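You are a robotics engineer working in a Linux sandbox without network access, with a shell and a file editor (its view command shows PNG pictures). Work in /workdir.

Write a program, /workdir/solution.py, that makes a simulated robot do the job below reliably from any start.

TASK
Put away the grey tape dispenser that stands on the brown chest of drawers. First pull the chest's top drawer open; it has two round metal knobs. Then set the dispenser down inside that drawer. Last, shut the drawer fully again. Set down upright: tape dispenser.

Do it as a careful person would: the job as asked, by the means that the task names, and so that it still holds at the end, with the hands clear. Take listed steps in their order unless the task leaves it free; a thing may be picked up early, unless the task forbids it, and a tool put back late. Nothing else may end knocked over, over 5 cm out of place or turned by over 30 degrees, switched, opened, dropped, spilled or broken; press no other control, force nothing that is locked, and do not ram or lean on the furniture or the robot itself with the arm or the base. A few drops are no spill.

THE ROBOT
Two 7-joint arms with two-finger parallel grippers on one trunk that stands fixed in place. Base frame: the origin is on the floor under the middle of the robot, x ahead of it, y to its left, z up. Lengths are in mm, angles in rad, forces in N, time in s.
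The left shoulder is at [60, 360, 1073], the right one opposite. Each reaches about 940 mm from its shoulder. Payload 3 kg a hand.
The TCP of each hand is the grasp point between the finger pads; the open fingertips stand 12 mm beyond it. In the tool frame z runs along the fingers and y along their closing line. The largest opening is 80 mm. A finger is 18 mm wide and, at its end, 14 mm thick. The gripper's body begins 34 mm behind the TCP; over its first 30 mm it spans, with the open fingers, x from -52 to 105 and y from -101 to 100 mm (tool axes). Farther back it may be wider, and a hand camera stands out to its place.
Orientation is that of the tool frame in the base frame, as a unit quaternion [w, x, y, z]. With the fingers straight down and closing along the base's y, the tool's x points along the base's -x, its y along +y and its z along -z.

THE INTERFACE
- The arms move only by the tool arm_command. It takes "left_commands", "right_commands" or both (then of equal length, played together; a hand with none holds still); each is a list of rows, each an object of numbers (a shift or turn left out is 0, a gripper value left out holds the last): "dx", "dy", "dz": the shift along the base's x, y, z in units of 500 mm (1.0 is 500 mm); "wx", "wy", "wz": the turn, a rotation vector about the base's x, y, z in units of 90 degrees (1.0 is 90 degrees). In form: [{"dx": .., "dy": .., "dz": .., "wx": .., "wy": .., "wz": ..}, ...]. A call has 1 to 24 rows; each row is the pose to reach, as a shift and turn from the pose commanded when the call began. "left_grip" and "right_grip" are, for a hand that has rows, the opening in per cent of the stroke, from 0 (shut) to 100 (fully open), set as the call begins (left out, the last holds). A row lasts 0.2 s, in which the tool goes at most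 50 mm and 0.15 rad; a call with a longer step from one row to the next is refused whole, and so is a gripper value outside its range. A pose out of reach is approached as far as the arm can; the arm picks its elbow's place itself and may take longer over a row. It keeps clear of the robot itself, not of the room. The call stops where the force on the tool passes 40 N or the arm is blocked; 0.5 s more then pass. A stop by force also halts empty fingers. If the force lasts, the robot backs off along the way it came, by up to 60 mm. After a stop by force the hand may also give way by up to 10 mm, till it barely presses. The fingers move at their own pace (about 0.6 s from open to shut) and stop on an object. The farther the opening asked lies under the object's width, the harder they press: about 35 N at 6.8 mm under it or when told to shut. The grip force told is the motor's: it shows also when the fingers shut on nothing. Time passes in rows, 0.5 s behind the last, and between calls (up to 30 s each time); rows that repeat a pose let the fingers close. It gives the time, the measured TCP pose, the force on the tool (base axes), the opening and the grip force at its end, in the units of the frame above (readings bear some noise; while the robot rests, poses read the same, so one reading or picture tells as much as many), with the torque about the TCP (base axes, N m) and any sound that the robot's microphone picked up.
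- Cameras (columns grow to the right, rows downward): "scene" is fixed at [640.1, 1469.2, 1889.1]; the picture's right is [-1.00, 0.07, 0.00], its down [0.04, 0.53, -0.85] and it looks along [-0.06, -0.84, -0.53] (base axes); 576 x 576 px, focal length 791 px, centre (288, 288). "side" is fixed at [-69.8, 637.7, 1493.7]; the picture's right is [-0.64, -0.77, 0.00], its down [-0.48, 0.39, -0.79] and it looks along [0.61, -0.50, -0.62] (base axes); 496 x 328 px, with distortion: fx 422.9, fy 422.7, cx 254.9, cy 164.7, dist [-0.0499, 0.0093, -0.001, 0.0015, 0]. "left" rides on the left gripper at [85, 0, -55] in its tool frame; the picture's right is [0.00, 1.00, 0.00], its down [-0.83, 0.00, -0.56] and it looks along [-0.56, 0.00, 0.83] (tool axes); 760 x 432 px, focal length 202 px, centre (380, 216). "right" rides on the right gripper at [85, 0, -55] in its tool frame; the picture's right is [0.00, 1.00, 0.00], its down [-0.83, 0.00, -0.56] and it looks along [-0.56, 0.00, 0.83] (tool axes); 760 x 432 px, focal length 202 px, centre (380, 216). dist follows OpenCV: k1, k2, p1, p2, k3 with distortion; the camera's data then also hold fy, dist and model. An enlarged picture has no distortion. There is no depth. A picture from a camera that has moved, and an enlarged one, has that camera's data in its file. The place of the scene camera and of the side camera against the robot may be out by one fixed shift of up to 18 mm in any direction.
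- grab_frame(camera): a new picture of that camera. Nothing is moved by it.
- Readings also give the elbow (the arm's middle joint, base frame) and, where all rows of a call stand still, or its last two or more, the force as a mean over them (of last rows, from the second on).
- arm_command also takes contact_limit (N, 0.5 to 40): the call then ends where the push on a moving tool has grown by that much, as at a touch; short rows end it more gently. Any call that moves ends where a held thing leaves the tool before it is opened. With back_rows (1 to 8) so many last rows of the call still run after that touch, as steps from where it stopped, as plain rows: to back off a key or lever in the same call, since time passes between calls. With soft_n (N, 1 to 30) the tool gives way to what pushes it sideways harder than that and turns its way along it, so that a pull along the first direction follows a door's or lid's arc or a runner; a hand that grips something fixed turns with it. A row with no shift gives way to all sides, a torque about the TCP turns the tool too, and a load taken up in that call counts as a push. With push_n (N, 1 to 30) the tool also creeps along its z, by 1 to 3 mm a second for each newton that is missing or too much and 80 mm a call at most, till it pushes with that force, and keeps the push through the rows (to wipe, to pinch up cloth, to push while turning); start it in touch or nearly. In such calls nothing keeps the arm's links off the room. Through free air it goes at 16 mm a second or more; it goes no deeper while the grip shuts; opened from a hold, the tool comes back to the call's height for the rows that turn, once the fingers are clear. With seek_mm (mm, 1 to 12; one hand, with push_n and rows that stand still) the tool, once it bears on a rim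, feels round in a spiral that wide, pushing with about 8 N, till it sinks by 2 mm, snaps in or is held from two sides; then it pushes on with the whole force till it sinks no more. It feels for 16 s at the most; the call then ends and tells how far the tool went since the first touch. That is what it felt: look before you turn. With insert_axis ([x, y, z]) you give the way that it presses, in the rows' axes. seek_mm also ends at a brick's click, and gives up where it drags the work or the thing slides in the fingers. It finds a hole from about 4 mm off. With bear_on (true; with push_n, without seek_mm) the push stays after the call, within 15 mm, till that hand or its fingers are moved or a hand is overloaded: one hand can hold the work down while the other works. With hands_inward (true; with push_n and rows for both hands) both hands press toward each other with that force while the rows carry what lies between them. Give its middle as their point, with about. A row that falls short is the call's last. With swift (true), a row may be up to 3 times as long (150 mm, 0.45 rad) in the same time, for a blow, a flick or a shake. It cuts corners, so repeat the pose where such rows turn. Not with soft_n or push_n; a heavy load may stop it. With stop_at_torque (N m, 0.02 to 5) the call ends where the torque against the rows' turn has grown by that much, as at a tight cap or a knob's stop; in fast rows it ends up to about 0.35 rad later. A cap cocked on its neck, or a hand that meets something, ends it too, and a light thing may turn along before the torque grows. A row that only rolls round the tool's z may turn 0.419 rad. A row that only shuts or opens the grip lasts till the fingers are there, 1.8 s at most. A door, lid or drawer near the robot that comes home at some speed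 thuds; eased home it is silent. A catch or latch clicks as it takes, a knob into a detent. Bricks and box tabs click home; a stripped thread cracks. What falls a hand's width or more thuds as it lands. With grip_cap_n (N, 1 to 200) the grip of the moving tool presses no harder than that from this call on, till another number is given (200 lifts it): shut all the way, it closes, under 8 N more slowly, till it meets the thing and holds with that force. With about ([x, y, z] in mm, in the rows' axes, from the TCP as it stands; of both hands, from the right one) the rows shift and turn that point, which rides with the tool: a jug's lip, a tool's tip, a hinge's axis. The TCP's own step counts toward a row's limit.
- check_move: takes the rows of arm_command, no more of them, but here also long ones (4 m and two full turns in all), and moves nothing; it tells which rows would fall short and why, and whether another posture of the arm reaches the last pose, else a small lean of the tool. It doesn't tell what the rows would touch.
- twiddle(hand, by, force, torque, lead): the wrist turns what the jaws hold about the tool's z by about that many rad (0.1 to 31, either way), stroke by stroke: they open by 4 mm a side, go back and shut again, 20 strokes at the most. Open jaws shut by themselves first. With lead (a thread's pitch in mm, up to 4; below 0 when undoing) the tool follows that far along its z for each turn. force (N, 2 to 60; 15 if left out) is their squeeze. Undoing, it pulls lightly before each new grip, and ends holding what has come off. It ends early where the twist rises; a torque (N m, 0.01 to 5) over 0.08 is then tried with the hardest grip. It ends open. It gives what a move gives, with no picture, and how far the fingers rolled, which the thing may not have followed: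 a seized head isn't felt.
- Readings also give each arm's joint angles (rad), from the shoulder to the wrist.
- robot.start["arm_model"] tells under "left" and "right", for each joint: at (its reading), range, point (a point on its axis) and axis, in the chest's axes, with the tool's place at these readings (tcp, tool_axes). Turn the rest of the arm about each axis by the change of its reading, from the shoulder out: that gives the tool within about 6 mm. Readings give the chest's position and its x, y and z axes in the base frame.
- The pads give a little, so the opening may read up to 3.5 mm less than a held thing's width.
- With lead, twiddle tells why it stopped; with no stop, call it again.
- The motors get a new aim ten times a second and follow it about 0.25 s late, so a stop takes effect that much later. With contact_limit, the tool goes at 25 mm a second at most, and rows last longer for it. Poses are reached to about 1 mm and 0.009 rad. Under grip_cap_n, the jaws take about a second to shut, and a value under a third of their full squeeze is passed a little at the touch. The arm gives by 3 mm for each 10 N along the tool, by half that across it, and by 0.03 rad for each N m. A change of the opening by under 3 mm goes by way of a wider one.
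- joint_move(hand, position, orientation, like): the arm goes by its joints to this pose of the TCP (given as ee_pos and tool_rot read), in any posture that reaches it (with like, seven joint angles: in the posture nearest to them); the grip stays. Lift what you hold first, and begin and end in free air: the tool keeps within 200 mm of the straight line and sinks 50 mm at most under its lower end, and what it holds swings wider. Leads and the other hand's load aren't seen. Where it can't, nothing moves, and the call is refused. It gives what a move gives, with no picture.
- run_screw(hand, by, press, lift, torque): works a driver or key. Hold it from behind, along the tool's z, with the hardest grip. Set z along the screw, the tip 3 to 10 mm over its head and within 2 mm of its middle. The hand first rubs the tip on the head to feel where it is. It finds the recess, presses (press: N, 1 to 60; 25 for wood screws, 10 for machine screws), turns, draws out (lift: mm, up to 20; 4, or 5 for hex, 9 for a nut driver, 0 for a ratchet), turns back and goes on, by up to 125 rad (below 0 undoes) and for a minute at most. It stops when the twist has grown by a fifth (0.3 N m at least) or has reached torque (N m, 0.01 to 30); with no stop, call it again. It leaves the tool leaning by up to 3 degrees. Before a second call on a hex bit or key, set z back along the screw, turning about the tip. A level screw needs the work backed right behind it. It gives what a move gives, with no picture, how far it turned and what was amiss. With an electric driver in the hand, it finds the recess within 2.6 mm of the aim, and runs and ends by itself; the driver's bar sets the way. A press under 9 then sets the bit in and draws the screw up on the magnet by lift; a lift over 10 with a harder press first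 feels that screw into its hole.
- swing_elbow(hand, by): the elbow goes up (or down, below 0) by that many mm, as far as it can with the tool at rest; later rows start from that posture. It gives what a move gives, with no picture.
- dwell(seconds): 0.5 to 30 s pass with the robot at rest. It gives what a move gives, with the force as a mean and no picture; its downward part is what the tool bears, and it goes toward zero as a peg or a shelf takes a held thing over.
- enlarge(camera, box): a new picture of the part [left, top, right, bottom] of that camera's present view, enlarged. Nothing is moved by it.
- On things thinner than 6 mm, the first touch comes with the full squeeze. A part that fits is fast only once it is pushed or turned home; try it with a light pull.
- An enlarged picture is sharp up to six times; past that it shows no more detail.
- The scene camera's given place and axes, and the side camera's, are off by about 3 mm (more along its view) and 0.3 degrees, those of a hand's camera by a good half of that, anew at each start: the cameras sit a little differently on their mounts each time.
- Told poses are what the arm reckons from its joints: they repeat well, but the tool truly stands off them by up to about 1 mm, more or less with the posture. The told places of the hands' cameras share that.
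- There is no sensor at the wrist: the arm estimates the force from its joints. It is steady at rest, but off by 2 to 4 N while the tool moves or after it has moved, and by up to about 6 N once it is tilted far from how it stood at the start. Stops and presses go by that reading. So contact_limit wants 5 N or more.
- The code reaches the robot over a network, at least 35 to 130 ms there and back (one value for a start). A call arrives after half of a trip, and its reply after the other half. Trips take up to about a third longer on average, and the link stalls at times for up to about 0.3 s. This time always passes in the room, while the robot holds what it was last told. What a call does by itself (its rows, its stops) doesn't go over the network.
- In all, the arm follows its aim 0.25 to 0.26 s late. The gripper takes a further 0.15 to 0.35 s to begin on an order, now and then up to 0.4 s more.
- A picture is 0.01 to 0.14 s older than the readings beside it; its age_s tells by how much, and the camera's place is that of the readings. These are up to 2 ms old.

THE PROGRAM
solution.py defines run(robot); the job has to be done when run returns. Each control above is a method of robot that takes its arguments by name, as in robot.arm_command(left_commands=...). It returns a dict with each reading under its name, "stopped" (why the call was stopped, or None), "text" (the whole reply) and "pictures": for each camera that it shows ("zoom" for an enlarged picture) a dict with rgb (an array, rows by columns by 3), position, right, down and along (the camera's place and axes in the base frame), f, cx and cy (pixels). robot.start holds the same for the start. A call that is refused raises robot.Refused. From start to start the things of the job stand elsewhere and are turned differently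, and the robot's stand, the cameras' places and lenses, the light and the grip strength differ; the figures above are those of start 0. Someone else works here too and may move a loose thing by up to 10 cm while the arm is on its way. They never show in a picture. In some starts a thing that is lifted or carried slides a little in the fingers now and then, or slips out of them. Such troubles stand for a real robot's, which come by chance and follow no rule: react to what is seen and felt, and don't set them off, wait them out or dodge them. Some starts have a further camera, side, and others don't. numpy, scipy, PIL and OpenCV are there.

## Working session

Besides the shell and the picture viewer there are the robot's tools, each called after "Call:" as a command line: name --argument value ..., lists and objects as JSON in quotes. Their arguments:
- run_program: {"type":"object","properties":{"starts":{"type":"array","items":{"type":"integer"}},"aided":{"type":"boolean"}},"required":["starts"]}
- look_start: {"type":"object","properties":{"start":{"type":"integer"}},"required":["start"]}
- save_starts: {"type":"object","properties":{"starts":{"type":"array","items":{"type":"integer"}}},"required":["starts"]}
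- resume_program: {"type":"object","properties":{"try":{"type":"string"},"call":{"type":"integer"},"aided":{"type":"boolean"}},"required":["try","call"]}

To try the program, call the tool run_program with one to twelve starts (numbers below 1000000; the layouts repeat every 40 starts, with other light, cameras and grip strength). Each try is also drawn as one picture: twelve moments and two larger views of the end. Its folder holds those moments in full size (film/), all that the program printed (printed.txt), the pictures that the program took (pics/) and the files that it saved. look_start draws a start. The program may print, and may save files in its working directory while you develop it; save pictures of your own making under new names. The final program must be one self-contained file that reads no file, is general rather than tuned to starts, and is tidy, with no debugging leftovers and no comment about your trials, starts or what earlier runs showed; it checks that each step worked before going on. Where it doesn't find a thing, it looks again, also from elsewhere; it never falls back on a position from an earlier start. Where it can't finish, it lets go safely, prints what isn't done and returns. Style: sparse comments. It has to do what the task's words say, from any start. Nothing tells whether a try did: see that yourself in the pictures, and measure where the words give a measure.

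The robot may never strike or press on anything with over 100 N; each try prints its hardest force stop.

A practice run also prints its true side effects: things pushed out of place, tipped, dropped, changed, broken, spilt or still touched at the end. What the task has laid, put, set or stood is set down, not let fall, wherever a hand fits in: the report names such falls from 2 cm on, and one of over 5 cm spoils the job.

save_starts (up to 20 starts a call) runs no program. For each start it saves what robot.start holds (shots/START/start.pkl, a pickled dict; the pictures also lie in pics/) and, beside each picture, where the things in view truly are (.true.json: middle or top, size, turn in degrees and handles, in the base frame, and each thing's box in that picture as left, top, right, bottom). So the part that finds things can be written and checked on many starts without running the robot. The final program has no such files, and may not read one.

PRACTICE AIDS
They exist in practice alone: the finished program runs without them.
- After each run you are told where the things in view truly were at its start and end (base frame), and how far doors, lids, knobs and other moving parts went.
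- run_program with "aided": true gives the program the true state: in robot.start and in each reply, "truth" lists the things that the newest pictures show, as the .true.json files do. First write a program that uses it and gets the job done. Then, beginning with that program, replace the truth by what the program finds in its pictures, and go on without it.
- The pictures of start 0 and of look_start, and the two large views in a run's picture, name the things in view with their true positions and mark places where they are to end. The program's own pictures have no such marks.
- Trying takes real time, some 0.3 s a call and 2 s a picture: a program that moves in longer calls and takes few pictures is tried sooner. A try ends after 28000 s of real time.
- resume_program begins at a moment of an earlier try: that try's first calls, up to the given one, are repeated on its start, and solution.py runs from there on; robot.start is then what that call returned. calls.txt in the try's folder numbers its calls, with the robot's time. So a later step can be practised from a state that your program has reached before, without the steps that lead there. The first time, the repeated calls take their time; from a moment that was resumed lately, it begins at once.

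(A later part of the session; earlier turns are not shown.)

Call:
run_program --starts '[15,18,22,27,32,35,20,23]' --aided true

```text
start 15: the program ran to its end; ended at 202 s after 110 calls; force stops 0; side effects: none; picture: runs/012_start15/film.png
truly, at the start (base frame, mm): top supply chest drawer middle [888.0, 39.0, 749.0], slid to 0.0 (shut 0.0, open 343.0); tape dispenser middle [851.0, -38.0, 916.0], turned -19.0 degrees; mug middle [690.0, 225.0, 927.0], turned -115.0 degrees; hole punch lever middle [905.0, 255.0, 938.0], turned to -0.0 degrees (shut 0.0, open 16.0); hole punch middle [897.0, 262.0, 899.0], turned 45.0 degrees
truly, at the end (base frame, mm): top supply chest drawer middle [888.0, 39.0, 749.0], slid to -0.0 (shut 0.0, open 343.0); tape dispenser middle [775.0, 217.0, 751.0], turned 60.0 degrees; mug middle [690.0, 225.0, 927.0], turned -115.0 degrees; hole punch lever middle [905.0, 255.0, 938.0], turned to -0.0 degrees (shut 0.0, open 16.0); hole punch middle [897.0, 262.0, 899.0], turned 45.0 degrees
truly, parts that move: top supply chest drawer slides from 0 (shut) to 343 (open) mm: 0 at the start, 0 to 300 on the way, -0 at the end; hole punch lever turns from 0 (shut) to 16 (open) degrees: -0 at the start, -0 to -0 on the way, -0 at the end; second supply chest drawer slides from 0 (shut) to 343 (open) mm: 0 at the start, 0 to 0 on the way, 0 at the end
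-7.2 -14.2  -2.3] op 34.1 q [ 1.   0.7 -0.   2.  -1.7  0.9 -2.7]    
  180.8 arm_c l [553.1  -9.4 769.9] F [-11.  -10.4   2.1] op 34.1 q [ 0.9  0.7 -0.1  2.  -1.9  0.8 -2.6]    
  183.6 arm_c l [621.9  59.3 769.7] F [-11.  -10.3   0.2] op 34.1 q [ 0.8  0.7 -0.2  2.  -2.   0.7 -2.6]    
  184.3 arm_c l [623.4  60.8 769.7] F [ -9.  -12.6   1. ] op 34.1 q [ 0.8  0.7 -0.2  2.  -2.   0.7 -2.6]    
  185.1 arm_c l [624.4  61.4 769.6] F [-12.2 -10.1   1.3] op 34.1 q [ 0.8  0.7 -0.2  2.  -2.   0.7 -2.6]    
  185.9 arm_c l [625.2  62.3 769.6] F [-11.3 -12.8   0.2] op 34.1 q [ 0.8  0.7 -0.2  2.  -2.   0.7 -2.6]    
  186.6 arm_c l [626.8  64.  769.7] F [-14.3  -9.1   0.6] op 34.1 q [ 0.8  0.7 -0.2  2.  -2.1  0.7 -2.6]    
  187.4 arm_c l [627.2  64.4 769.7] F [ -9.2 -13.7   0.7] op 34.1 q [ 0.8  0.7 -0.2  2.  -2.1  0.7 -2.6]    
     TEXT ['heard: click']
  188.2 arm_c l [628.1  64.9 769.6] F [-13.9 -10.6   1.2] op 34.1 q [ 0.8  0.7 -0.2  2.  -2.1  0.6 -2.6]    
  188.9 arm_c l [628.2  64.9 769.5] F [-11.6 -13.6  -0.2] op 34.1 q [ 0.8  0.7 -0.2  2.  -2.1  0.6 -2.6]    
  189.7 arm_c l [628.2  64.9 769.5] F [-14.7 -15.8   0.3] op 34.1 q [ 0.8  0.7 -0.2  2.  -2.1  0.6 -2.6]    
  190.5 arm_c l [628.3  65.  769.5] F [-16.2 -16.3   1.4] op 34.1 q [ 0.8  0.7 -0.2  2.  -2.1  0.6 -2.6]    
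  191.3 arm_c l [628.3  65.  769.5] F [-17.4 -17.8   3.7] op 34.1 q [ 0.8  0.7 -0.2  2.  -2.1  0.6 -2.6]    
  192.0 arm_c l [628.4  65.1 769.5] F [-6.9 -9.3  1. ] op 34.1 q [ 0.8  0.7 -0.2  2.  -2.1  0.6 -2.6]    
  193.8 arm_c l [628.5  65.2 769.7] F [-1.9 -2.7  2.1] op 80.1 q [ 0.8  0.7 -0.2  2.  -2.1  0.6 -2.6]  {'left_grip': 100}  
  195.4 arm_c l [597.9  82.9 805.9] F [-1.8 -2.3  1. ] op 80.1 q [ 0.8  0.6 -0.2  2.1 -2.1  0.7 -2.5]    
  196.2 arm_c l [594.6  77.2 805.8] F [-1.8 -2.5 -0.6] op 80.1 q [ 0.8  0.6 -0.2  2.1 -2.1  0.7 -2.6]    
  196.2 view#25 left ([775.0, 217.0, 751.0], 60.0, 0, [715.0, 787.0])
* spot_knob [634.73, 61.24, 770.0] 0.0s
  198.7 arm_c l [598.1  76.3 910.3] F [ 0.1 -3.4 -0.3] op 80.1 q [ 0.8  0.3 -0.2  2.2 -1.9  0.6 -2.8]    
  198.7 view#26 left ([775.0, 217.0, 751.0], 60.0, 0, [715.0, 787.0])
* spot_knob [633.02, 65.07, 768.2] 0.0s
  202.0 arm_c l [ 573.6   54.6 1059.8] F [-1.5 -2.4  0.9] op 80.1 q [ 0.8  0.  -0.2  2.3 -1.6  0.7 -3.2]    
  202.0 view#27 left ([775.0, 217.0, 751.0], 60.0, 0, [715.0, 787.0])
* spot_knob [631.09, 63.28, 769.36] 0.0s
* pass_knob <[632.3  62.1 770.1] 45.1> 0.2s
The dispenser stands in the top drawer, and the drawer is shut.

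start 18: the program ran to its end; ended at 204 s after 109 calls; force stops 0; side effects: none; picture: runs/012_start18/film.png
truly, at the start (base frame, mm): top supply chest drawer middle [852.0, 4.0, 749.0], slid to 0.0 (shut 0.0, open 343.0); tape dispenser middle [837.0, 8.0, 916.0], turned 87.0 degrees; mug middle [695.0, 149.0, 927.0], turned -115.0 degrees; hole punch lever middle [910.0, 179.0, 938.0], turned to -0.0 degrees (shut 0.0, open 16.0); hole punch middle [902.0, 186.0, 899.0], turned 45.0 degrees
truly, at the end (base frame, mm): top supply chest drawer middle [852.0, 4.0, 749.0], slid to 0.0 (shut 0.0, open 343.0); tape dispenser middle [936.0, -14.0, 751.0], turned 90.0 degrees; folded cleaning cloth middle [1094.0, -137.0, 890.0], turned -45.0 degrees
truly, parts that move: top supply chest drawer slides from 0 (shut) to 343 (open) mm: 0 at the start, 0 to 300.2 on the way, 0 at the end; hole punch lever turns from 0 (shut) to 16 (open) degrees: -0 at the start, -0 to -0 on the way, -0 at the end; second supply chest drawer slides from 0 (shut) to 343 (open) mm: 0 at the start, 0 to 0 on the way, 0 at the end
  
  176.7 arm_c r [ 659.9 -473.6  769.9] F [-0.6  0.1  0.8] op 34.3 q [-0.1  0.8 -0.3  2.   1.9  1.4  0.4]  {'right_grip': 0}  
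  179.1 arm_c r [ 706.3 -427.   769.9] F [-12.1  -7.1   2.8] op 34.3 q [-0.1  0.9 -0.3  1.9  2.   1.2  0.5]    
  181.8 arm_c r [ 763.9 -369.5  769.7] F [-7.  -9.4 -0.1] op 34.3 q [ 0.   0.9 -0.2  1.7  2.1  1.1  0.6]    
  184.2 arm_c r [ 816.3 -317.9  769.7] F [-11.   -7.1   1.6] op 34.3 q [ 0.1  1.  -0.2  1.5  2.1  1.   0.6]    
  186.6 arm_c r [ 868.6 -265.4  769.8] F [ -7.5 -10.    1.1] op 34.3 q [ 0.1  1.2 -0.2  1.2  2.1  0.9  0.8]    
  187.5 arm_c r [ 870.5 -263.4  769.7] F [-8.7 -7.   0.2] op 34.3 q [ 0.1  1.2 -0.2  1.2  2.1  0.9  0.8]    
  188.3 arm_c r [ 871.2 -262.8  769.6] F [-7.  -8.6  0.1] op 34.3 q [ 0.1  1.2 -0.2  1.2  2.1  0.9  0.8]    
  189.1 arm_c r [ 871.7 -262.   769.7] F [-8.7 -8.7 -0.2] op 34.3 q [ 0.1  1.2 -0.2  1.2  2.1  0.9  0.8]    
  190.0 arm_c r [ 872.8 -261.2  769.7] F [-12.6  -9.    4.7] op 34.3 q [ 0.1  1.2 -0.2  1.2  2.1  0.9  0.8]    
     TEXT ['heard: click']
  190.8 arm_c r [ 872.8 -261.2  769.7] F [-11.4 -11.    0.3] op 34.3 q [ 0.1  1.2 -0.2  1.2  2.1  0.9  0.8]    
  191.6 arm_c r [ 872.8 -261.2  769.7] F [-11.2 -13.    0.6] op 34.3 q [ 0.1  1.2 -0.2  1.2  2.1  0.9  0.8]    
  192.5 arm_c r [ 872.8 -261.2  769.7] F [-17.8 -14.    2.5] op 34.3 q [ 0.1  1.2 -0.2  1.2  2.1  0.9  0.8]    
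  193.3 arm_c r [ 872.8 -261.1  769.7] F [ 8.8 -6.4 -4.9] op 34.3 q [ 0.1  1.2 -0.2  1.2  2.1  0.9  0.8]    
  195.6 arm_c r [ 872.8 -261.1  769.7] F [-0.5  0.3  0. ] op 79.4 q [ 0.1  1.2 -0.2  1.2  2.1  0.9  0.8]  {'right_grip': 100}  
  197.2 arm_c r [ 861.2 -266.8  822.6] F [-0.2  1.4 -0.6] op 79.4 q [ 0.1  1.  -0.2  1.4  2.1  0.9  0.8]    
  198.1 arm_c r [ 862.3 -271.8  819.1] F [-1.3 -0.1 -0.8] op 79.4 q [ 0.1  1.  -0.2  1.4  2.1  0.9  0.8]    
  198.1 view#30 right ([936.0, -14.0, 751.0], 90.0, 0, [715.0, 787.0])
* spot_knob [875.25, -259.7, 769.0] 0.0s
  200.5 arm_c r [ 863.3 -273.1  910.7] F [-1.   0.7 -1.6] op 79.4 q [ 0.2  0.8 -0.2  1.5  2.   0.9  0.9]    
  200.5 view#31 right ([936.0, -14.0, 751.0], 90.0, 0, [715.0, 787.0])
* spot_knob [874.73, -260.22, 768.86] 0.0s
  203.7 arm_c r [ 840.8 -293.8 1059.3] F [ 0.1  1.  -0.6] op 79.4 q [ 0.2  0.5 -0.2  1.6  1.8  0.8  1.1]    
  203.7 view#32 right ([936.0, -14.0, 751.0], 90.0, 0, [715.0, 787.0])
* spot_knob [873.44, -259.39, 768.93] 0.0s
* pass_knob <[ 874.7 -259.8  769.1] 45.2> 0.2s
The dispenser stands in the top drawer, and the drawer is shut.

start 22: the program ran to its end; ended at 189 s after 105 calls; force stops 0; side effects: none; picture: runs/012_start22/film.png
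truly, at the start (base frame, mm): top supply chest drawer middle [755.0, -200.0, 749.0], slid to 0.0 (shut 0.0, open 343.0); tape dispenser middle [858.0, -135.0, 916.0], turned 0.0 degrees; mug middle [689.0, 120.0, 927.0], turned -160.0 degrees; hole punch lever middle [862.0, -10.0, 938.0], turned to -0.0 degrees (shut 0.0, open 16.0); hole punch middle [862.0, 0.0, 899.0], turned 0.0 degrees
truly, at the end (base frame, mm): top supply chest drawer middle [755.0, -200.0, 749.0], slid to 0.0 (shut 0.0, open 343.0); tape dispenser middle [803.0, 9.0, 751.0], turned -30.0 degrees; mug middle [689.0, 120.0, 927.0], turned -160.0 degrees; hole punch lever middle [862.0, -10.0, 938.0], turned to -0.0 degrees (shut 0.0, open 16.0); hole punch middle [862.0, 0.0, 899.0], turned 0.0 degrees
truly, parts that move: top supply chest drawer slides from 0 (shut) to 343 (open) mm: 0 at the start, 0 to 299.3 on the way, 0 at the end; hole punch lever turns from 0 (shut) to 16 (open) degrees: -0 at the start, -0 to -0 on the way, -0 at the end; second supply chest drawer slides from 0 (shut) to 343 (open) mm: 0 at the start, 0 to 0 on the way, 0 at the end
] F [-13.3  -2.1  -0.4] op 33.8 q [ 1.   0.8 -0.2  2.  -2.   0.8 -0.7]    
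  169.1 arm_c l [579.7   0.8 769.4] F [-13.8  -1.6   1.7] op 33.8 q [ 1.   0.8 -0.2  2.  -2.   0.8 -0.7]    
  169.9 arm_c l [581.5   1.  769.3] F [-13.6  -0.4   2.6] op 33.8 q [ 1.   0.8 -0.2  2.  -2.   0.8 -0.7]    
  170.6 arm_c l [582.7   0.9 769.5] F [-13.1  -0.6   0.2] op 33.8 q [ 1.   0.8 -0.2  2.  -2.   0.8 -0.7]    
  171.4 arm_c l [584.4   0.8 769.5] F [-13.9  -2.2  -0.7] op 33.8 q [ 1.   0.8 -0.2  2.  -2.   0.8 -0.7]    
     TEXT ['heard: click']
  172.2 arm_c l [585.1   0.8 769.3] F [-15.5   0.6   3.2] op 33.8 q [ 0.9  0.8 -0.2  2.  -2.   0.8 -0.7]    
  173.0 arm_c l [585.1   0.8 769.3] F [-17.2  -0.7   0.5] op 33.8 q [ 0.9  0.8 -0.2  2.  -2.   0.8 -0.7]    
  173.8 arm_c l [585.2   0.8 769.3] F [-20.7  -0.2   1.5] op 33.8 q [ 0.9  0.8 -0.2  2.  -2.   0.8 -0.7]    
  174.6 arm_c l [586.    0.9 769.4] F [-22.    0.9   2.2] op 33.7 q [ 0.9  0.8 -0.2  2.  -2.   0.8 -0.7]    
  175.4 arm_c l [587.1   1.  769.2] F [-21.5  -1.5  -0.8] op 33.8 q [ 0.9  0.8 -0.2  2.  -2.   0.8 -0.7]    
  176.2 arm_c l [589.2   0.9 769.1] F [-21.5  -1.1   1.4] op 33.8 q [ 0.9  0.8 -0.2  2.  -2.   0.8 -0.7]    
  176.9 arm_c l [590.9   0.9 768.8] F [-23.1  -0.9   2.6] op 33.8 q [ 0.9  0.8 -0.2  1.9 -2.   0.7 -0.7]    
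  177.7 arm_c l [591.9   0.8 768.7] F [-21.7  -1.3  -0.3] op 33.8 q [ 0.9  0.8 -0.2  1.9 -2.   0.7 -0.7]    
  178.5 arm_c l [591.9   0.8 768.7] F [-3.8 -8.3 -0.8] op 33.7 q [ 0.9  0.8 -0.2  1.9 -2.   0.8 -0.7]    
  180.3 arm_c l [591.9   0.7 768.7] F [-1.2 -1.6 -0.8] op 80.0 q [ 0.9  0.8 -0.2  1.9 -2.   0.8 -0.7]  {'left_grip': 100}  
  182.7 arm_c l [580.4  -8.  820.5] F [-1.6 -1.  -0.8] op 80.0 q [ 1.   0.6 -0.2  2.  -1.9  0.8 -0.8]    
  183.5 arm_c l [576.  -11.4 818. ] F [ 0.9  0.6 -0.5] op 80.0 q [ 1.   0.6 -0.2  2.  -1.9  0.8 -0.7]    
  183.5 view#25 left ([803.0, 9.0, 751.0], -30.0, 0, [715.0, 787.0])
* spot_knob [586.42, 3.53, 767.89] 0.0s
  185.8 arm_c l [569.6 -10.3 909.7] F [-1.1 -1.9 -3.1] op 80.0 q [ 1.   0.4 -0.2  2.1 -1.8  0.8 -0.9]    
  185.8 view#26 left ([803.0, 9.0, 751.0], -30.0, 0, [715.0, 787.0])
* spot_knob [586.46, -1.2, 768.2] 0.0s
  189.1 arm_c l [ 538.4  -12.1 1060.3] F [-0.5 -2.3 -2.6] op 80.0 q [ 1.   0.1 -0.2  2.2 -1.6  0.8 -1.3]    
  189.1 view#27 left ([803.0, 9.0, 751.0], -30.0, 0, [715.0, 787.0])
* spot_knob [585.58, 2.05, 769.44] 0.0s
* pass_knob <[586.2   1.5 769.4] 0.2> 0.2s
The dispenser stands in the top drawer, and the drawer is shut.

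start 27: the program ran to its end; ended at 185 s after 97 calls; force stops 0; side effects: none; picture: runs/012_start27/film.png
truly, at the start (base frame, mm): top supply chest drawer middle [958.0, 39.0, 749.0], slid to 0.0 (shut 0.0, open 343.0); tape dispenser middle [865.0, 172.0, 916.0], turned 67.0 degrees; mug middle [763.0, 296.0, 927.0], turned -115.0 degrees
truly, at the end (base frame, mm): top supply chest drawer middle [958.0, 39.0, 749.0], slid to 0.0 (shut 0.0, open 343.0); tape dispenser middle [844.0, 221.0, 751.0], turned 61.0 degrees; mug middle [763.0, 296.0, 927.0], turned -115.0 degrees; marker pen middle [709.0, 161.0, 724.0], turned -41.0 degrees; pencil middle [853.0, 11.0, 726.0], turned -47.0 degrees; pencil middle [853.0, 11.0, 719.0], turned -47.0 degrees
truly, parts that move: top supply chest drawer slides from 0 (shut) to 343 (open) mm: 0 at the start, 0 to 299.8 on the way, 0 at the end; hole punch lever turns from 0 (shut) to 16 (open) degrees: -0 at the start, -0 to -0 on the way, -0 at the end; second supply chest drawer slides from 0 (shut) to 343 (open) mm: 0 at the start, 0 to 0 on the way, 0 at the end
]    
  154.6 view#24 right ([632.0, 9.0, 751.0], 61.0, 0, [715.0, 787.0])
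* spot_knob [483.52, -149.71, 769.61] 0.0s
* pass_knob <[ 483.1 -150.   769.5] 45.1> 0.1s
  157.6 arm_c r [ 482.  -152.9  771.7] F [ 0.1 -0.3  0.2] op 80.0 q [ 0.4  0.5 -0.1  2.5  2.   0.8 -2.2]  {'contact_limit': 12}  
  159.3 arm_c r [ 482.9 -154.   771.1] F [ 2.1 -2.4  0.2] op 34.2 q [ 0.4  0.5 -0.1  2.5  2.   0.8 -2.2]  {'right_grip': 0}  
  162.1 arm_c r [548.  -88.7 770.8] F [-11.7  -8.5   1.7] op 34.2 q [ 0.4  0.6 -0.   2.2  2.   0.7 -2. ]    
  165.1 arm_c r [621.1 -15.4 770.8] F [ -9.8 -10.    2.2] op 34.2 q [ 0.5  0.7  0.   1.9  1.9  0.6 -1.8]    
  167.9 arm_c r [690.8  54.2 770.9] F [-8.4 -9.9 -0.4] op 34.2 q [ 0.5  1.  -0.   1.5  1.7  0.6 -1.5]    
  168.8 arm_c r [691.9  55.4 770.8] F [-9.  -8.  -0.2] op 34.2 q [ 0.5  1.  -0.   1.5  1.7  0.6 -1.5]    
  169.6 arm_c r [692.8  56.3 770.9] F [-8.1 -9.  -0.2] op 34.2 q [ 0.5  1.  -0.   1.5  1.7  0.6 -1.5]    
  170.4 arm_c r [694.2  57.6 770.9] F [-9.1 -9.6  1.3] op 34.2 q [ 0.5  1.  -0.   1.5  1.7  0.6 -1.5]    
     TEXT ['heard: click']
  171.2 arm_c r [694.8  58.3 770.6] F [-10.6  -8.7   0.4] op 34.2 q [ 0.5  1.  -0.   1.5  1.7  0.6 -1.5]    
  172.1 arm_c r [694.8  58.3 770.6] F [-14.  -12.8   1.3] op 34.2 q [ 0.5  1.  -0.   1.5  1.7  0.6 -1.5]    
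  172.9 arm_c r [694.9  58.3 770.6] F [-17.9 -15.2   3.1] op 34.2 q [ 0.5  1.  -0.   1.5  1.7  0.6 -1.5]    
  173.8 arm_c r [694.8  58.3 770.6] F [10.7  0.7 -6.3] op 34.2 q [ 0.5  1.  -0.   1.5  1.7  0.6 -1.5]    
  175.6 arm_c r [694.8  58.3 770.6] F [-0.9  0.1  0.9] op 79.8 q [ 0.5  1.  -0.   1.5  1.7  0.6 -1.5]  {'right_grip': 100}  
  178.0 arm_c r [699.1  33.1 817.4] F [-0.1  0.6  0.3] op 79.8 q [ 0.5  0.8 -0.   1.6  1.7  0.6 -1.5]    
  178.8 arm_c r [701.6  31.  814.2] F [ 0.  -0.4 -0.1] op 79.8 q [ 0.5  0.9 -0.   1.6  1.7  0.6 -1.5]    
  178.8 view#25 right ([844.0, 221.0, 751.0], 61.0, 0, [715.0, 787.0])
* spot_knob [695.54, 60.58, 765.37] 0.1s
  181.2 arm_c r [697.6  25.4 910.2] F [-1.6 -0.4  0. ] op 79.8 q [ 0.5  0.6 -0.1  1.7  1.5  0.6 -1.3]    
  181.2 view#26 right ([844.0, 221.0, 751.0], 61.0, 0, [715.0, 787.0])
* spot_knob [692.44, 58.97, 770.87] 0.0s
  184.4 arm_c r [ 680.6    9.6 1060.2] F [-1.1 -0.1 -1.2] op 79.8 q [ 0.6  0.3 -0.1  1.8  1.3  0.6 -1. ]    
  184.4 view#27 right ([844.0, 221.0, 751.0], 61.0, 0, [715.0, 787.0])
* spot_knob None 0.0s
* pass_knob <[695.3  61.3 766.4] 45.1> 0.2s
The dispenser stands in the top drawer, and the drawer is shut.

start 32: the program ran to its end; ended at 181 s after 110 calls; force stops 0; side effects: none; picture: runs/012_start32/film.png
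truly, at the start (base frame, mm): top supply chest drawer middle [755.0, 0.0, 749.0], slid to 0.0 (shut 0.0, open 343.0); tape dispenser middle [904.0, -122.0, 916.0], turned 1.0 degrees; folded cleaning cloth middle [827.0, -270.0, 890.0], turned -90.0 degrees; mug middle [747.0, 207.0, 927.0], turned -160.0 degrees; hole punch lever middle [920.0, 76.0, 938.0], turned to -0.0 degrees (shut 0.0, open 16.0)
truly, at the end (base frame, mm): top supply chest drawer middle [456.0, 0.0, 749.0], slid to 299.6 (shut 0.0, open 343.0); tape dispenser middle [487.0, -70.0, 751.0], turned -60.0 degrees; top supply chest drawer inside top [516.0, 0.0, 715.0], turned -90.0 degrees; hole punch lever middle [920.0, 76.0, 938.0], turned to -0.0 degrees (shut 0.0, open 16.0); mug middle [747.0, 207.0, 927.0], turned -160.0 degrees; hole punch middle [920.0, 86.0, 899.0], turned 0.0 degrees; folded cleaning cloth middle [827.0, -270.0, 890.0], turned -90.0 degrees
truly, parts that move: top supply chest drawer slides from 0 (shut) to 343 (open) mm: 0 at the start, 0 to 299.8 on the way, 299.6 at the end; hole punch lever turns from 0 (shut) to 16 (open) degrees: -0 at the start, -0 to -0 on the way, -0 at the end; second supply chest drawer slides from 0 (shut) to 343 (open) mm: 0 at the start, 0 to 0 on the way, 0 at the end
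.3  0.1]   
  158.7 view#31 right ([487.0, -70.0, 751.0], -60.0, 0, [715.0, 787.0])
* fit_dispenser (<[ 813.8 -253.   880. ] 51.2>, 0.02) 0.3s
Trying again: the dispenser was not found
  160.7 joint r [ 658.2  -87.5 1167. ] F [-1.5  0.8  1.3] op 80.0 q [ 0.6  0.2 -0.2  1.5  0.1  1.3  0.1] [ 0.7  0.2 -0.3  1.5  0.1  1.3  0.1]   
  162.4 joint r [ 545.5 -148.1 1133.6] F [ 1.1 -1.4  2.9] op 80.0 q [ 0.7 -0.1 -0.2  2.  -0.   1.2  0.2] [ 0.6 -0.1 -0.2  2.  -0.   1.2  0.1]   
  162.4 view#32 right ([487.0, -70.0, 751.0], -60.0, 0, [715.0, 787.0])
  164.3 joint r [ 572.3    4.  1144.3] F [ 0.1 -0.9  0.7] op 80.0 q [ 0.9  0.2 -0.3  1.6  0.1  1.4  0.9] [ 0.9  0.2 -0.3  1.6  0.1  1.4  0.9]   
  166.2 joint r [ 516.4  181.3 1134.7] F [-1.6 -0.3  0.5] op 80.0 q [ 1.2  0.6 -0.5  1.2  0.2  1.5  1.7] [ 1.2  0.6 -0.5  1.2  0.2  1.5  1.7]   
  166.2 view#33 right ([487.0, -70.0, 751.0], -60.0, 0, [715.0, 787.0])
* fit_dispenser (<[ 796.4 -267.8  880. ] -96.3>, 0.02) 0.2s
  169.4 joint r [ 732.7   -7.6 1176.1] F [-1.1 -1.1  1.6] op 80.0 q [ 0.7  0.6 -0.3  1.1  0.2  1.3  0.1] [ 0.7  0.6 -0.4  1.1  0.2  1.3  0.1]   
  169.4 view#34 right ([487.0, -70.0, 751.0], -60.0, 0, [715.0, 787.0])
* fit_dispenser (<[ 814.1 -252.6  880. ] 49.4>, 0.02) 0.3s
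Trying again: the dispenser was not found
  171.4 joint r [ 657.8  -87.1 1166.4] F [ 0.2 -0.2  2.1] op 80.0 q [ 0.6  0.2 -0.2  1.5  0.1  1.3  0.1] [ 0.7  0.2 -0.3  1.5  0.1  1.3  0.1]   
  173.0 joint r [ 546.  -148.3 1134. ] F [1.  0.8 1.6] op 80.0 q [ 0.6 -0.1 -0.2  2.  -0.   1.2  0.1] [ 0.6 -0.1 -0.2  2.  -0.   1.2  0.1]   
  173.0 view#35 right ([487.0, -70.0, 751.0], -60.0, 0, [715.0, 787.0])
  175.1 joint r [ 571.8    4.6 1144.5] F [ 1.3 -1.6  3.9] op 80.0 q [ 0.9  0.2 -0.3  1.6  0.1  1.4  0.9] [ 0.9  0.2 -0.3  1.6  0.1  1.4  0.9]   
  177.6 joint r [ 517.7  181.5 1135. ] F [-0.6 -1.4  1.6] op 80.0 q [ 1.2  0.6 -0.5  1.2  0.2  1.5  1.7] [ 1.2  0.6 -0.5  1.2  0.2  1.5  1.7]   
  177.6 view#36 right ([487.0, -70.0, 751.0], -60.0, 0, [715.0, 787.0])
* fit_dispenser (<[ 793.9 -268.1  880. ] -93.9>, 0.02) 0.2s
  180.8 joint r [ 733.2   -8.4 1177.1] F [-1.1  1.3  0.6] op 80.0 q [ 0.7  0.6 -0.3  1.1  0.2  1.3  0.1] [ 0.7  0.6 -0.4  1.1  0.2  1.3  0.1]   
  180.8 view#37 right ([487.0, -70.0, 751.0], -60.0, 0, [715.0, 787.0])
* fit_dispenser (<[ 814.4 -253.7  880. ] 49.6>, 0.02) 0.4s
Trying again: the dispenser was not found
Stopped: the dispenser could not be put into the drawer. Not done: set the dispenser down in it, shut the drawer.

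start 35: the program ran to its end; ended at 311 s after 175 calls; force stops 0; side effects: none; picture: runs/012_start35/film.png
truly, at the start (base frame, mm): top supply chest drawer middle [852.0, 4.0, 749.0], slid to 0.0 (shut 0.0, open 343.0); tape dispenser middle [831.0, -22.0, 916.0], turned -69.0 degrees; mug middle [659.0, 262.0, 927.0], turned -115.0 degrees; hole punch lever middle [874.0, 293.0, 938.0], turned to -0.0 degrees (shut 0.0, open 16.0); hole punch middle [866.0, 301.0, 899.0], turned 45.0 degrees
truly, at the end (base frame, mm): top supply chest drawer middle [640.0, -208.0, 749.0], slid to 300.2 (shut 0.0, open 343.0); tape dispenser middle [831.0, -22.0, 916.0], turned -69.0 degrees; top supply chest drawer inside top [683.0, -166.0, 715.0], turned -45.0 degrees; mug middle [659.0, 262.0, 927.0], turned -115.0 degrees; hole punch lever middle [874.0, 293.0, 938.0], turned to -0.0 degrees (shut 0.0, open 16.0); hole punch middle [866.0, 301.0, 899.0], turned 45.0 degrees; folded cleaning cloth middle [1094.0, -136.0, 890.0], turned -45.0 degrees
truly, parts that move: top supply chest drawer slides from 0 (shut) to 343 (open) mm: 0 at the start, 0 to 300.2 on the way, 300.2 at the end; hole punch lever turns from 0 (shut) to 16 (open) degrees: -0 at the start, -0 to -0 on the way, -0 at the end; second supply chest drawer slides from 0 (shut) to 343 (open) mm: 0 at the start, 0 to 0 on the way, 0 at the end
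2 -238.6 1133.3] F [-2.1  0.   0.1] op 79.6 q [ 0.1  0.6  0.1  1.1 -0.1  1.5 -1.4] [ 0.1  0.6  0.1  1.1 -0.1  1.5 -1.4]   
  285.3 view#43 right ([831.0, -22.0, 916.0], -69.0, 0, [880.0, 952.0])
  288.5 joint r [ 547.7    6.  1135.2] F [-0.7  0.6 -0.5] op 79.6 q [ 0.5  0.2  0.2  1.7 -0.   1.3  0.3] [ 0.4  0.2  0.2  1.7 -0.   1.3  0.3]   
  288.5 view#44 right ([831.0, -22.0, 916.0], -69.0, 0, [880.0, 952.0])
* fit_dispenser (<[832.1 -21.5 880. ] -69.9>, 0.80) 0.1s
  290.4 joint r [ 730.5  -43.8 1176.2] F [ 0.   1.7 -0.2] op 79.6 q [ 0.3  0.5  0.1  1.2 -0.   1.2 -0.1] [ 0.3  0.5  0.1  1.2 -0.   1.2 -0.1]   
  290.4 view#45 right ([831.0, -22.0, 916.0], -69.0, 0, [880.0, 952.0])
* fit_dispenser (<[832.5 -22.  880. ] -68.5>, 0.80) 0.2s
* things | pale err [-6.  -3.4] -122 fit 0.35 | dark err [5.5 3.2] -180 fit 0.41 | green err [-9.3  7.2] 4 fit 0.65
* carry_options () 0.1s
* slide_options (12, (4.59, left, [0.15, 0.55, 0.25, 1.41, 0.16, 0.97, -0.92], Grip(lean=20, x=-65, z=35, flipped=False, roll=0), <[715.6   1.8 880. ] -68.5>)) 2.8s
  295.9 joint r [ 584.8 -338.8 1280. ] F [ 0.6  1.8 -0.7] op 79.6 q [ 0.1 -0.2 -0.   1.8 -0.1  1.4 -0.2] [ 0.1 -0.2 -0.   1.8 -0.1  1.4 -0.2]   
  298.5 joint r [ 330.7 -489.9 1250.3] F [-0.6  0.5 -0.4] op 79.6 q [-0.1 -0.8 -0.2  2.3 -0.1  1.6 -0.3] [-0.1 -0.8 -0.2  2.3 -0.1  1.6 -0.3]   
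  301.1 joint l [ 599.7  330.8 1227.2] F [ 1.1 -2.3 -2.9] op 79.9 q [ 0.1 -0.1 -0.   1.9 -0.   1.3 -0.6] [ 0.1 -0.1 -0.   1.9 -0.   1.3 -0.6]   
  303.0 joint l [ 755.9   73.8 1060. ] F [ 1.  -2.  -0.9] op 79.9 q [ 0.1  0.5  0.2  1.4  0.2  1.  -0.9] [ 0.1  0.6  0.2  1.4  0.2  1.  -0.9]   
  303.0 view#46 left ([831.0, -22.0, 916.0], -69.0, 0, [880.0, 952.0])
* fit_dispenser (<[833.7 -22.2 880. ] -68.6>, 0.70) 0.1s
  306.7 arm_c l [804.5  53.1 977. ] F [ 1.2  0.2 -1.1] op 79.9 q [ 0.2  0.8  0.2  1.2  0.1  0.9 -0.9]    
  306.7 view#47 left ([831.0, -22.0, 916.0], -69.0, 0, [880.0, 952.0])
* fit_dispenser (<[853.3 -61.5 880. ] 117.6>, 0.68) 0.1s
  307.6 arm_c l [804.6  53.1 976.9] F [ 1.1 -0.1 -1.5] op 79.9 q [ 0.2  0.8  0.2  1.2  0.1  0.9 -0.9]  {'left_grip': 100}  
  309.1 arm_c l [ 805.1   53.4 1022.1] F [-0.2  0.8 -1.8] op 79.9 q [ 0.2  0.8  0.2  1.1  0.1  1.  -0.9]    
  310.6 arm_c l [ 758.9   72.8 1059.6] F [ 1.7 -1.6 -0.4] op 79.9 q [ 0.1  0.6  0.3  1.4  0.2  1.  -0.9]    
Trying again: the dispenser is no longer where it was
Stopped: the dispenser could not be put into the drawer. Not done: set the dispenser down in it, shut the drawer.

start 20: the program ran to its end; ended at 188 s after 113 calls; force stops 0; side effects: none; picture: runs/012_start20/film.png
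truly, at the start (base frame, mm): top supply chest drawer middle [705.0, -50.0, 749.0], slid to 0.0 (shut 0.0, open 343.0); tape dispenser middle [855.0, -85.0, 916.0], turned -164.0 degrees; mug middle [697.0, 238.0, 927.0], turned -160.0 degrees; folded cleaning cloth middle [777.0, -320.0, 890.0], turned -90.0 degrees; hole punch lever middle [870.0, 108.0, 938.0], turned to -0.0 degrees (shut 0.0, open 16.0); hole punch middle [870.0, 118.0, 899.0], turned 0.0 degrees
truly, at the end (base frame, mm): top supply chest drawer middle [446.0, -50.0, 749.0], slid to 259.8 (shut 0.0, open 343.0); tape dispenser middle [471.0, 24.0, 751.0], turned 119.0 degrees; top supply chest drawer inside top [506.0, -50.0, 715.0], turned -90.0 degrees; hole punch lever middle [870.0, 108.0, 938.0], turned to -0.0 degrees (shut 0.0, open 16.0); hole punch middle [870.0, 118.0, 899.0], turned 0.0 degrees; mug middle [697.0, 238.0, 927.0], turned -160.0 degrees; folded cleaning cloth middle [777.0, -320.0, 890.0], turned -90.0 degrees
truly, parts that move: top supply chest drawer slides from 0 (shut) to 343 (open) mm: 0 at the start, 0 to 259.8 on the way, 259.8 at the end; hole punch lever turns from 0 (shut) to 16 (open) degrees: -0 at the start, -0 to -0 on the way, -0 at the end; second supply chest drawer slides from 0 (shut) to 343 (open) mm: 0 at the start, 0 to 0 on the way, 0 at the end
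.3 -0.1  1.4  0.2]   
  164.8 view#31 right ([471.0, 24.0, 751.0], 119.0, 0, [715.0, 787.0])
* fit_dispenser (<[ 773.  -297.7  880. ] 34.7>, 0.01) 0.3s
Trying again: the dispenser was not found
  167.5 joint r [ 598.  -123.2 1155.7] F [-0.8 -1.   1.4] op 79.9 q [ 0.3  0.1  0.2  1.7 -0.   1.4  0.1] [ 0.3  0.1  0.1  1.7 -0.   1.4  0.1]   
  168.9 joint r [ 510.3 -194.9 1130. ] F [0.5 0.8 1.6] op 79.9 q [ 0.2 -0.2  0.1  2.1  0.   1.3  0. ] [ 0.3 -0.2  0.1  2.1  0.   1.3  0. ]   
  168.9 view#32 right ([471.0, 24.0, 751.0], 119.0, 0, [715.0, 787.0])
  171.5 joint r [ 543.4  -16.  1145.8] F [-0.7 -1.2 -0.4] op 79.9 q [ 0.3  0.1  0.3  1.7 -0.   1.3  0.7] [ 0.4  0.1  0.2  1.7 -0.   1.3  0.7]   
  173.1 joint r [ 508.4  165.  1131.8] F [ 1.  -1.1  0.6] op 79.9 q [ 0.7  0.5  0.2  1.3 -0.1  1.4  1.3] [ 0.7  0.5  0.2  1.3 -0.1  1.4  1.3]   
  173.1 view#33 right ([471.0, 24.0, 751.0], 119.0, 0, [715.0, 787.0])
* fit_dispenser (<[ 735.8 -317.1  880. ] -85.0>, 0.00) 0.2s
  176.6 joint r [ 669.1  -57.6 1154.8] F [-2.4 -1.2  1.1] op 79.9 q [ 0.3  0.4  0.2  1.3 -0.1  1.4  0.2] [ 0.3  0.4  0.2  1.3 -0.1  1.4  0.2]   
  176.6 view#34 right ([471.0, 24.0, 751.0], 119.0, 0, [715.0, 787.0])
* fit_dispenser (<[ 773.4 -301.9  880. ] 36.8>, 0.01) 0.3s
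Trying again: the dispenser was not found
  178.6 joint r [ 597.3 -122.8 1154.6] F [-0.5 -0.1  0.6] op 79.9 q [ 0.2  0.1  0.2  1.7 -0.   1.4  0.1] [ 0.3  0.1  0.1  1.7 -0.   1.4  0.1]   
  180.0 joint r [ 509.9 -194.1 1129.5] F [-0.9 -0.9  0.1] op 79.9 q [ 0.3 -0.2  0.1  2.1  0.   1.3  0. ] [ 0.3 -0.2  0.1  2.1  0.   1.3  0. ]   
  180.0 view#35 right ([471.0, 24.0, 751.0], 119.0, 0, [715.0, 787.0])
  182.6 joint r [ 543.3  -15.1 1145.6] F [ 0.8 -0.9  1.6] op 79.9 q [ 0.4  0.1  0.2  1.7 -0.   1.3  0.7] [ 0.5  0.1  0.2  1.7 -0.   1.3  0.7]   
  184.2 joint r [ 508.4  164.7 1131.2] F [ 0.4  0.1 -0.8] op 79.9 q [ 0.7  0.5  0.2  1.3 -0.1  1.4  1.3] [ 0.7  0.5  0.2  1.3 -0.1  1.4  1.3]   
  184.2 view#36 right ([471.0, 24.0, 751.0], 119.0, 0, [715.0, 787.0])
* fit_dispenser (<[ 736.5 -317.4  880. ] -85.2>, 0.00) 0.2s
  187.7 joint r [ 669.3  -58.  1154.6] F [0.1 0.9 0.3] op 79.9 q [ 0.3  0.4  0.2  1.3 -0.1  1.4  0.2] [ 0.3  0.4  0.2  1.3 -0.1  1.4  0.2]   
  187.7 view#37 right ([471.0, 24.0, 751.0], 119.0, 0, [715.0, 787.0])
* fit_dispenser (<[ 772.5 -301.9  880. ] 32.1>, 0.01) 0.4s
Trying again: the dispenser was not found
Stopped: the dispenser could not be put into the drawer. Not done: set the dispenser down in it, shut the drawer.

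start 23: the program ran to its end; ended at 135 s after 78 calls; force stops 0; side effects: none; picture: runs/012_start23/film.png
truly, at the start (base frame, mm): top supply chest drawer middle [600.0, 606.0, 749.0], slid to 0.0 (shut 0.0, open 343.0); tape dispenser middle [465.0, 584.0, 916.0], turned -83.0 degrees; mug middle [344.0, 597.0, 927.0], turned -70.0 degrees; hole punch lever middle [474.0, 770.0, 938.0], turned to -0.0 degrees (shut 0.0, open 16.0); hole punch middle [464.0, 770.0, 899.0], turned 90.0 degrees
truly, at the end (base frame, mm): top supply chest drawer middle [600.0, 606.0, 749.0], slid to 0.0 (shut 0.0, open 343.0); tape dispenser middle [461.0, 663.0, 751.0], turned -30.0 degrees; mug middle [344.0, 597.0, 927.0], turned -70.0 degrees; hole punch lever middle [474.0, 770.0, 938.0], turned to -0.0 degrees (shut 0.0, open 16.0); hole punch middle [464.0, 770.0, 899.0], turned 90.0 degrees
truly, parts that move: top supply chest drawer slides from 0 (shut) to 343 (open) mm: 0 at the start, 0 to 300.5 on the way, 0 at the end; hole punch lever turns from 0 (shut) to 16 (open) degrees: -0 at the start, -0 to -0 on the way, -0 at the end; second supply chest drawer slides from 0 (shut) to 343 (open) mm: 0 at the start, 0 to 0 on the way, 0 at the end
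.6  0.8  0.3  1.9 -0.7  1.7 -0.4]  {'contact_limit': 12}  
  108.8 arm_c l [399.1 135.  770.3] F [0.7 1.7 2.8] op 33.8 q [ 0.6  0.8  0.3  1.9 -0.7  1.7 -0.4]  {'left_grip': 0}  
  111.1 arm_c l [398.9 201.6 770.3] F [ -1.8 -11.9   1.1] op 33.8 q [ 0.5  0.7  0.2  2.1 -0.8  1.6 -0.4]    
  113.7 arm_c l [399.1 282.3 770.3] F [  2.3 -11.4   0.6] op 33.8 q [ 0.5  0.7  0.2  2.3 -0.9  1.5 -0.4]    
  116.1 arm_c l [399.2 355.6 770.2] F [ -3.2 -10.1   4.2] op 33.8 q [ 0.4  0.6  0.1  2.4 -1.   1.4 -0.4]    
  118.4 arm_c l [398.9 430.7 770.2] F [ 0.  -9.1  1.1] op 33.8 q [ 0.3  0.6 -0.   2.5 -1.2  1.3 -0.4]    
  119.2 arm_c l [398.9 431.1 770.2] F [ -1.1 -10.1   2.9] op 33.8 q [ 0.3  0.6 -0.   2.5 -1.2  1.3 -0.4]    
  120.0 arm_c l [399.  432.9 770.3] F [  0.  -10.3   1.9] op 33.8 q [ 0.3  0.6 -0.   2.5 -1.2  1.3 -0.4]    
  120.7 arm_c l [398.9 434.6 770.1] F [-0.3 -8.7  2.2] op 33.8 q [ 0.3  0.6 -0.   2.5 -1.2  1.3 -0.4]    
  121.5 arm_c l [398.8 435.7 770.2] F [ -0.6 -10.9   3.5] op 33.8 q [ 0.3  0.6 -0.   2.5 -1.2  1.3 -0.4]    
     TEXT ['heard: click']
  122.3 arm_c l [398.8 436.2 770.2] F [ -0.7 -12.6   3.9] op 33.8 q [ 0.3  0.6 -0.   2.5 -1.2  1.3 -0.4]    
  123.0 arm_c l [398.8 436.2 770.2] F [  1.  -14.8   3.1] op 33.8 q [ 0.3  0.6 -0.   2.5 -1.2  1.3 -0.4]    
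  123.8 arm_c l [399.  436.5 770.2] F [ -0.1 -18.1   0.4] op 33.8 q [ 0.3  0.6 -0.   2.5 -1.2  1.3 -0.4]    
  124.6 arm_c l [399.  437.  770.1] F [  0.4 -21.7   2.1] op 33.8 q [ 0.3  0.6 -0.   2.5 -1.2  1.3 -0.4]    
  125.3 arm_c l [399.1 437.1 770.1] F [3.5 1.1 2.4] op 33.8 q [ 0.3  0.6 -0.   2.5 -1.2  1.3 -0.4]    
  127.3 arm_c l [399.1 437.1 770.1] F [ 0.4  2.9 -0.7] op 80.0 q [ 0.3  0.6 -0.   2.5 -1.2  1.3 -0.4]  {'left_grip': 100}  
  128.9 arm_c l [409.4 423.  816.8] F [-2.   1.8 -0.3] op 80.0 q [ 0.3  0.5 -0.   2.5 -1.1  1.4 -0.5]    
  128.9 view#20 left ([461.0, 663.0, 751.0], -30.0, 0, [715.0, 787.0])
* spot_knob [396.67, 439.0, 768.99] 0.0s
  131.1 arm_c l [410.1 421.9 909.9] F [-2.   2.4 -0.4] op 80.0 q [ 0.3  0.1  0.   2.6 -1.1  1.4 -0.6]    
  131.1 view#21 left ([461.0, 663.0, 751.0], -30.0, 0, [715.0, 787.0])
* spot_knob [397.35, 436.8, 768.48] 0.0s
  134.4 arm_c l [ 410.2  390.  1060. ] F [ 0.6  1.3 -0.7] op 80.0 q [ 0.4 -0.2  0.1  2.6 -1.   1.7 -0.9]    
  134.4 view#22 left ([461.0, 663.0, 751.0], -30.0, 0, [715.0, 787.0])
* spot_knob [396.33, 438.76, 769.51] 0.0s
* pass_knob <[396.9 438.2 769.2] 90.2> 0.2s
The dispenser stands in the top drawer, and the drawer is shut.
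```

```bash
cd /workdir && for k in 32 20; do echo == $k; awk '/carry_options \([1-9]/{f=1} f' runs/012_start$k/printed.txt | grep -v "joint\|spot_knob" | sed 's/ q \[[^]]*\]//' | cut -c1-260 | awk '{print} /slipped/{exit}' | tail -22; done; grep -h "things" runs/012*/printed.txt | grep -v "pale err \[[- 0-9.]*\] -\?[0-9] " | cut -c1-120 | uniq -w 20
```

```text
== 32
  148.2 view#28 right ([487.0, -70.0, 751.0], -60.0, 0, [715.0, 787.0])
* fit_dispenser (<[ 813.8 -252.4  880. ] 49.3>, 0.02) 0.3s
Trying again: the dispenser was not found
  151.8 view#29 right ([487.0, -70.0, 751.0], -60.0, 0, [715.0, 787.0])
  155.5 view#30 right ([487.0, -70.0, 751.0], -60.0, 0, [715.0, 787.0])
* fit_dispenser (<[ 792.8 -267.3  880. ] -91.7>, 0.02) 0.2s
  158.7 view#31 right ([487.0, -70.0, 751.0], -60.0, 0, [715.0, 787.0])
* fit_dispenser (<[ 813.8 -253.   880. ] 51.2>, 0.02) 0.3s
Trying again: the dispenser was not found
  162.4 view#32 right ([487.0, -70.0, 751.0], -60.0, 0, [715.0, 787.0])
  166.2 view#33 right ([487.0, -70.0, 751.0], -60.0, 0, [715.0, 787.0])
* fit_dispenser (<[ 796.4 -267.8  880. ] -96.3>, 0.02) 0.2s
  169.4 view#34 right ([487.0, -70.0, 751.0], -60.0, 0, [715.0, 787.0])
* fit_dispenser (<[ 814.1 -252.6  880. ] 49.4>, 0.02) 0.3s
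Trying again: the dispenser was not found
  173.0 view#35 right ([487.0, -70.0, 751.0], -60.0, 0, [715.0, 787.0])
  177.6 view#36 right ([487.0, -70.0, 751.0], -60.0, 0, [715.0, 787.0])
* fit_dispenser (<[ 793.9 -268.1  880. ] -93.9>, 0.02) 0.2s
  180.8 view#37 right ([487.0, -70.0, 751.0], -60.0, 0, [715.0, 787.0])
* fit_dispenser (<[ 814.4 -253.7  880. ] 49.6>, 0.02) 0.4s
Trying again: the dispenser was not found
Stopped: the dispenser could not be put into the drawer. Not done: set the dispenser down in it, shut the drawer.
== 20
  154.5 view#28 right ([471.0, 24.0, 751.0], 119.0, 0, [715.0, 787.0])
* fit_dispenser (<[ 738.4 -314.6  880. ] -90.1>, 0.01) 0.3s
Trying again: the dispenser was not found
  157.9 view#29 right ([471.0, 24.0, 751.0], 119.0, 0, [715.0, 787.0])
  162.1 view#30 right ([471.0, 24.0, 751.0], 119.0, 0, [715.0, 787.0])
* fit_dispenser (<[ 735.6 -317.   880. ] -85.1>, 0.00) 0.2s
  164.8 view#31 right ([471.0, 24.0, 751.0], 119.0, 0, [715.0, 787.0])
* fit_dispenser (<[ 773.  -297.7  880. ] 34.7>, 0.01) 0.3s
Trying again: the dispenser was not found
  168.9 view#32 right ([471.0, 24.0, 751.0], 119.0, 0, [715.0, 787.0])
  173.1 view#33 right ([471.0, 24.0, 751.0], 119.0, 0, [715.0, 787.0])
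* fit_dispenser (<[ 735.8 -317.1  880. ] -85.0>, 0.00) 0.2s
  176.6 view#34 right ([471.0, 24.0, 751.0], 119.0, 0, [715.0, 787.0])
* fit_dispenser (<[ 773.4 -301.9  880. ] 36.8>, 0.01) 0.3s
Trying again: the dispenser was not found
  180.0 view#35 right ([471.0, 24.0, 751.0], 119.0, 0, [715.0, 787.0])
  184.2 view#36 right ([471.0, 24.0, 751.0], 119.0, 0, [715.0, 787.0])
* fit_dispenser (<[ 736.5 -317.4  880. ] -85.2>, 0.00) 0.2s
  187.7 view#37 right ([471.0, 24.0, 751.0], 119.0, 0, [715.0, 787.0])
* fit_dispenser (<[ 772.5 -301.9  880. ] 32.1>, 0.01) 0.4s
Trying again: the dispenser was not found
Stopped: the dispenser could not be put into the drawer. Not done: set the dispenser down in it, shut the drawer.
* things | pale err [-7.   0.4] 10 fit 0.55 | dark err [0.9 2. ] 180 fit 0.32 | green at [ 245.3 -277.4] fit 0.57
```

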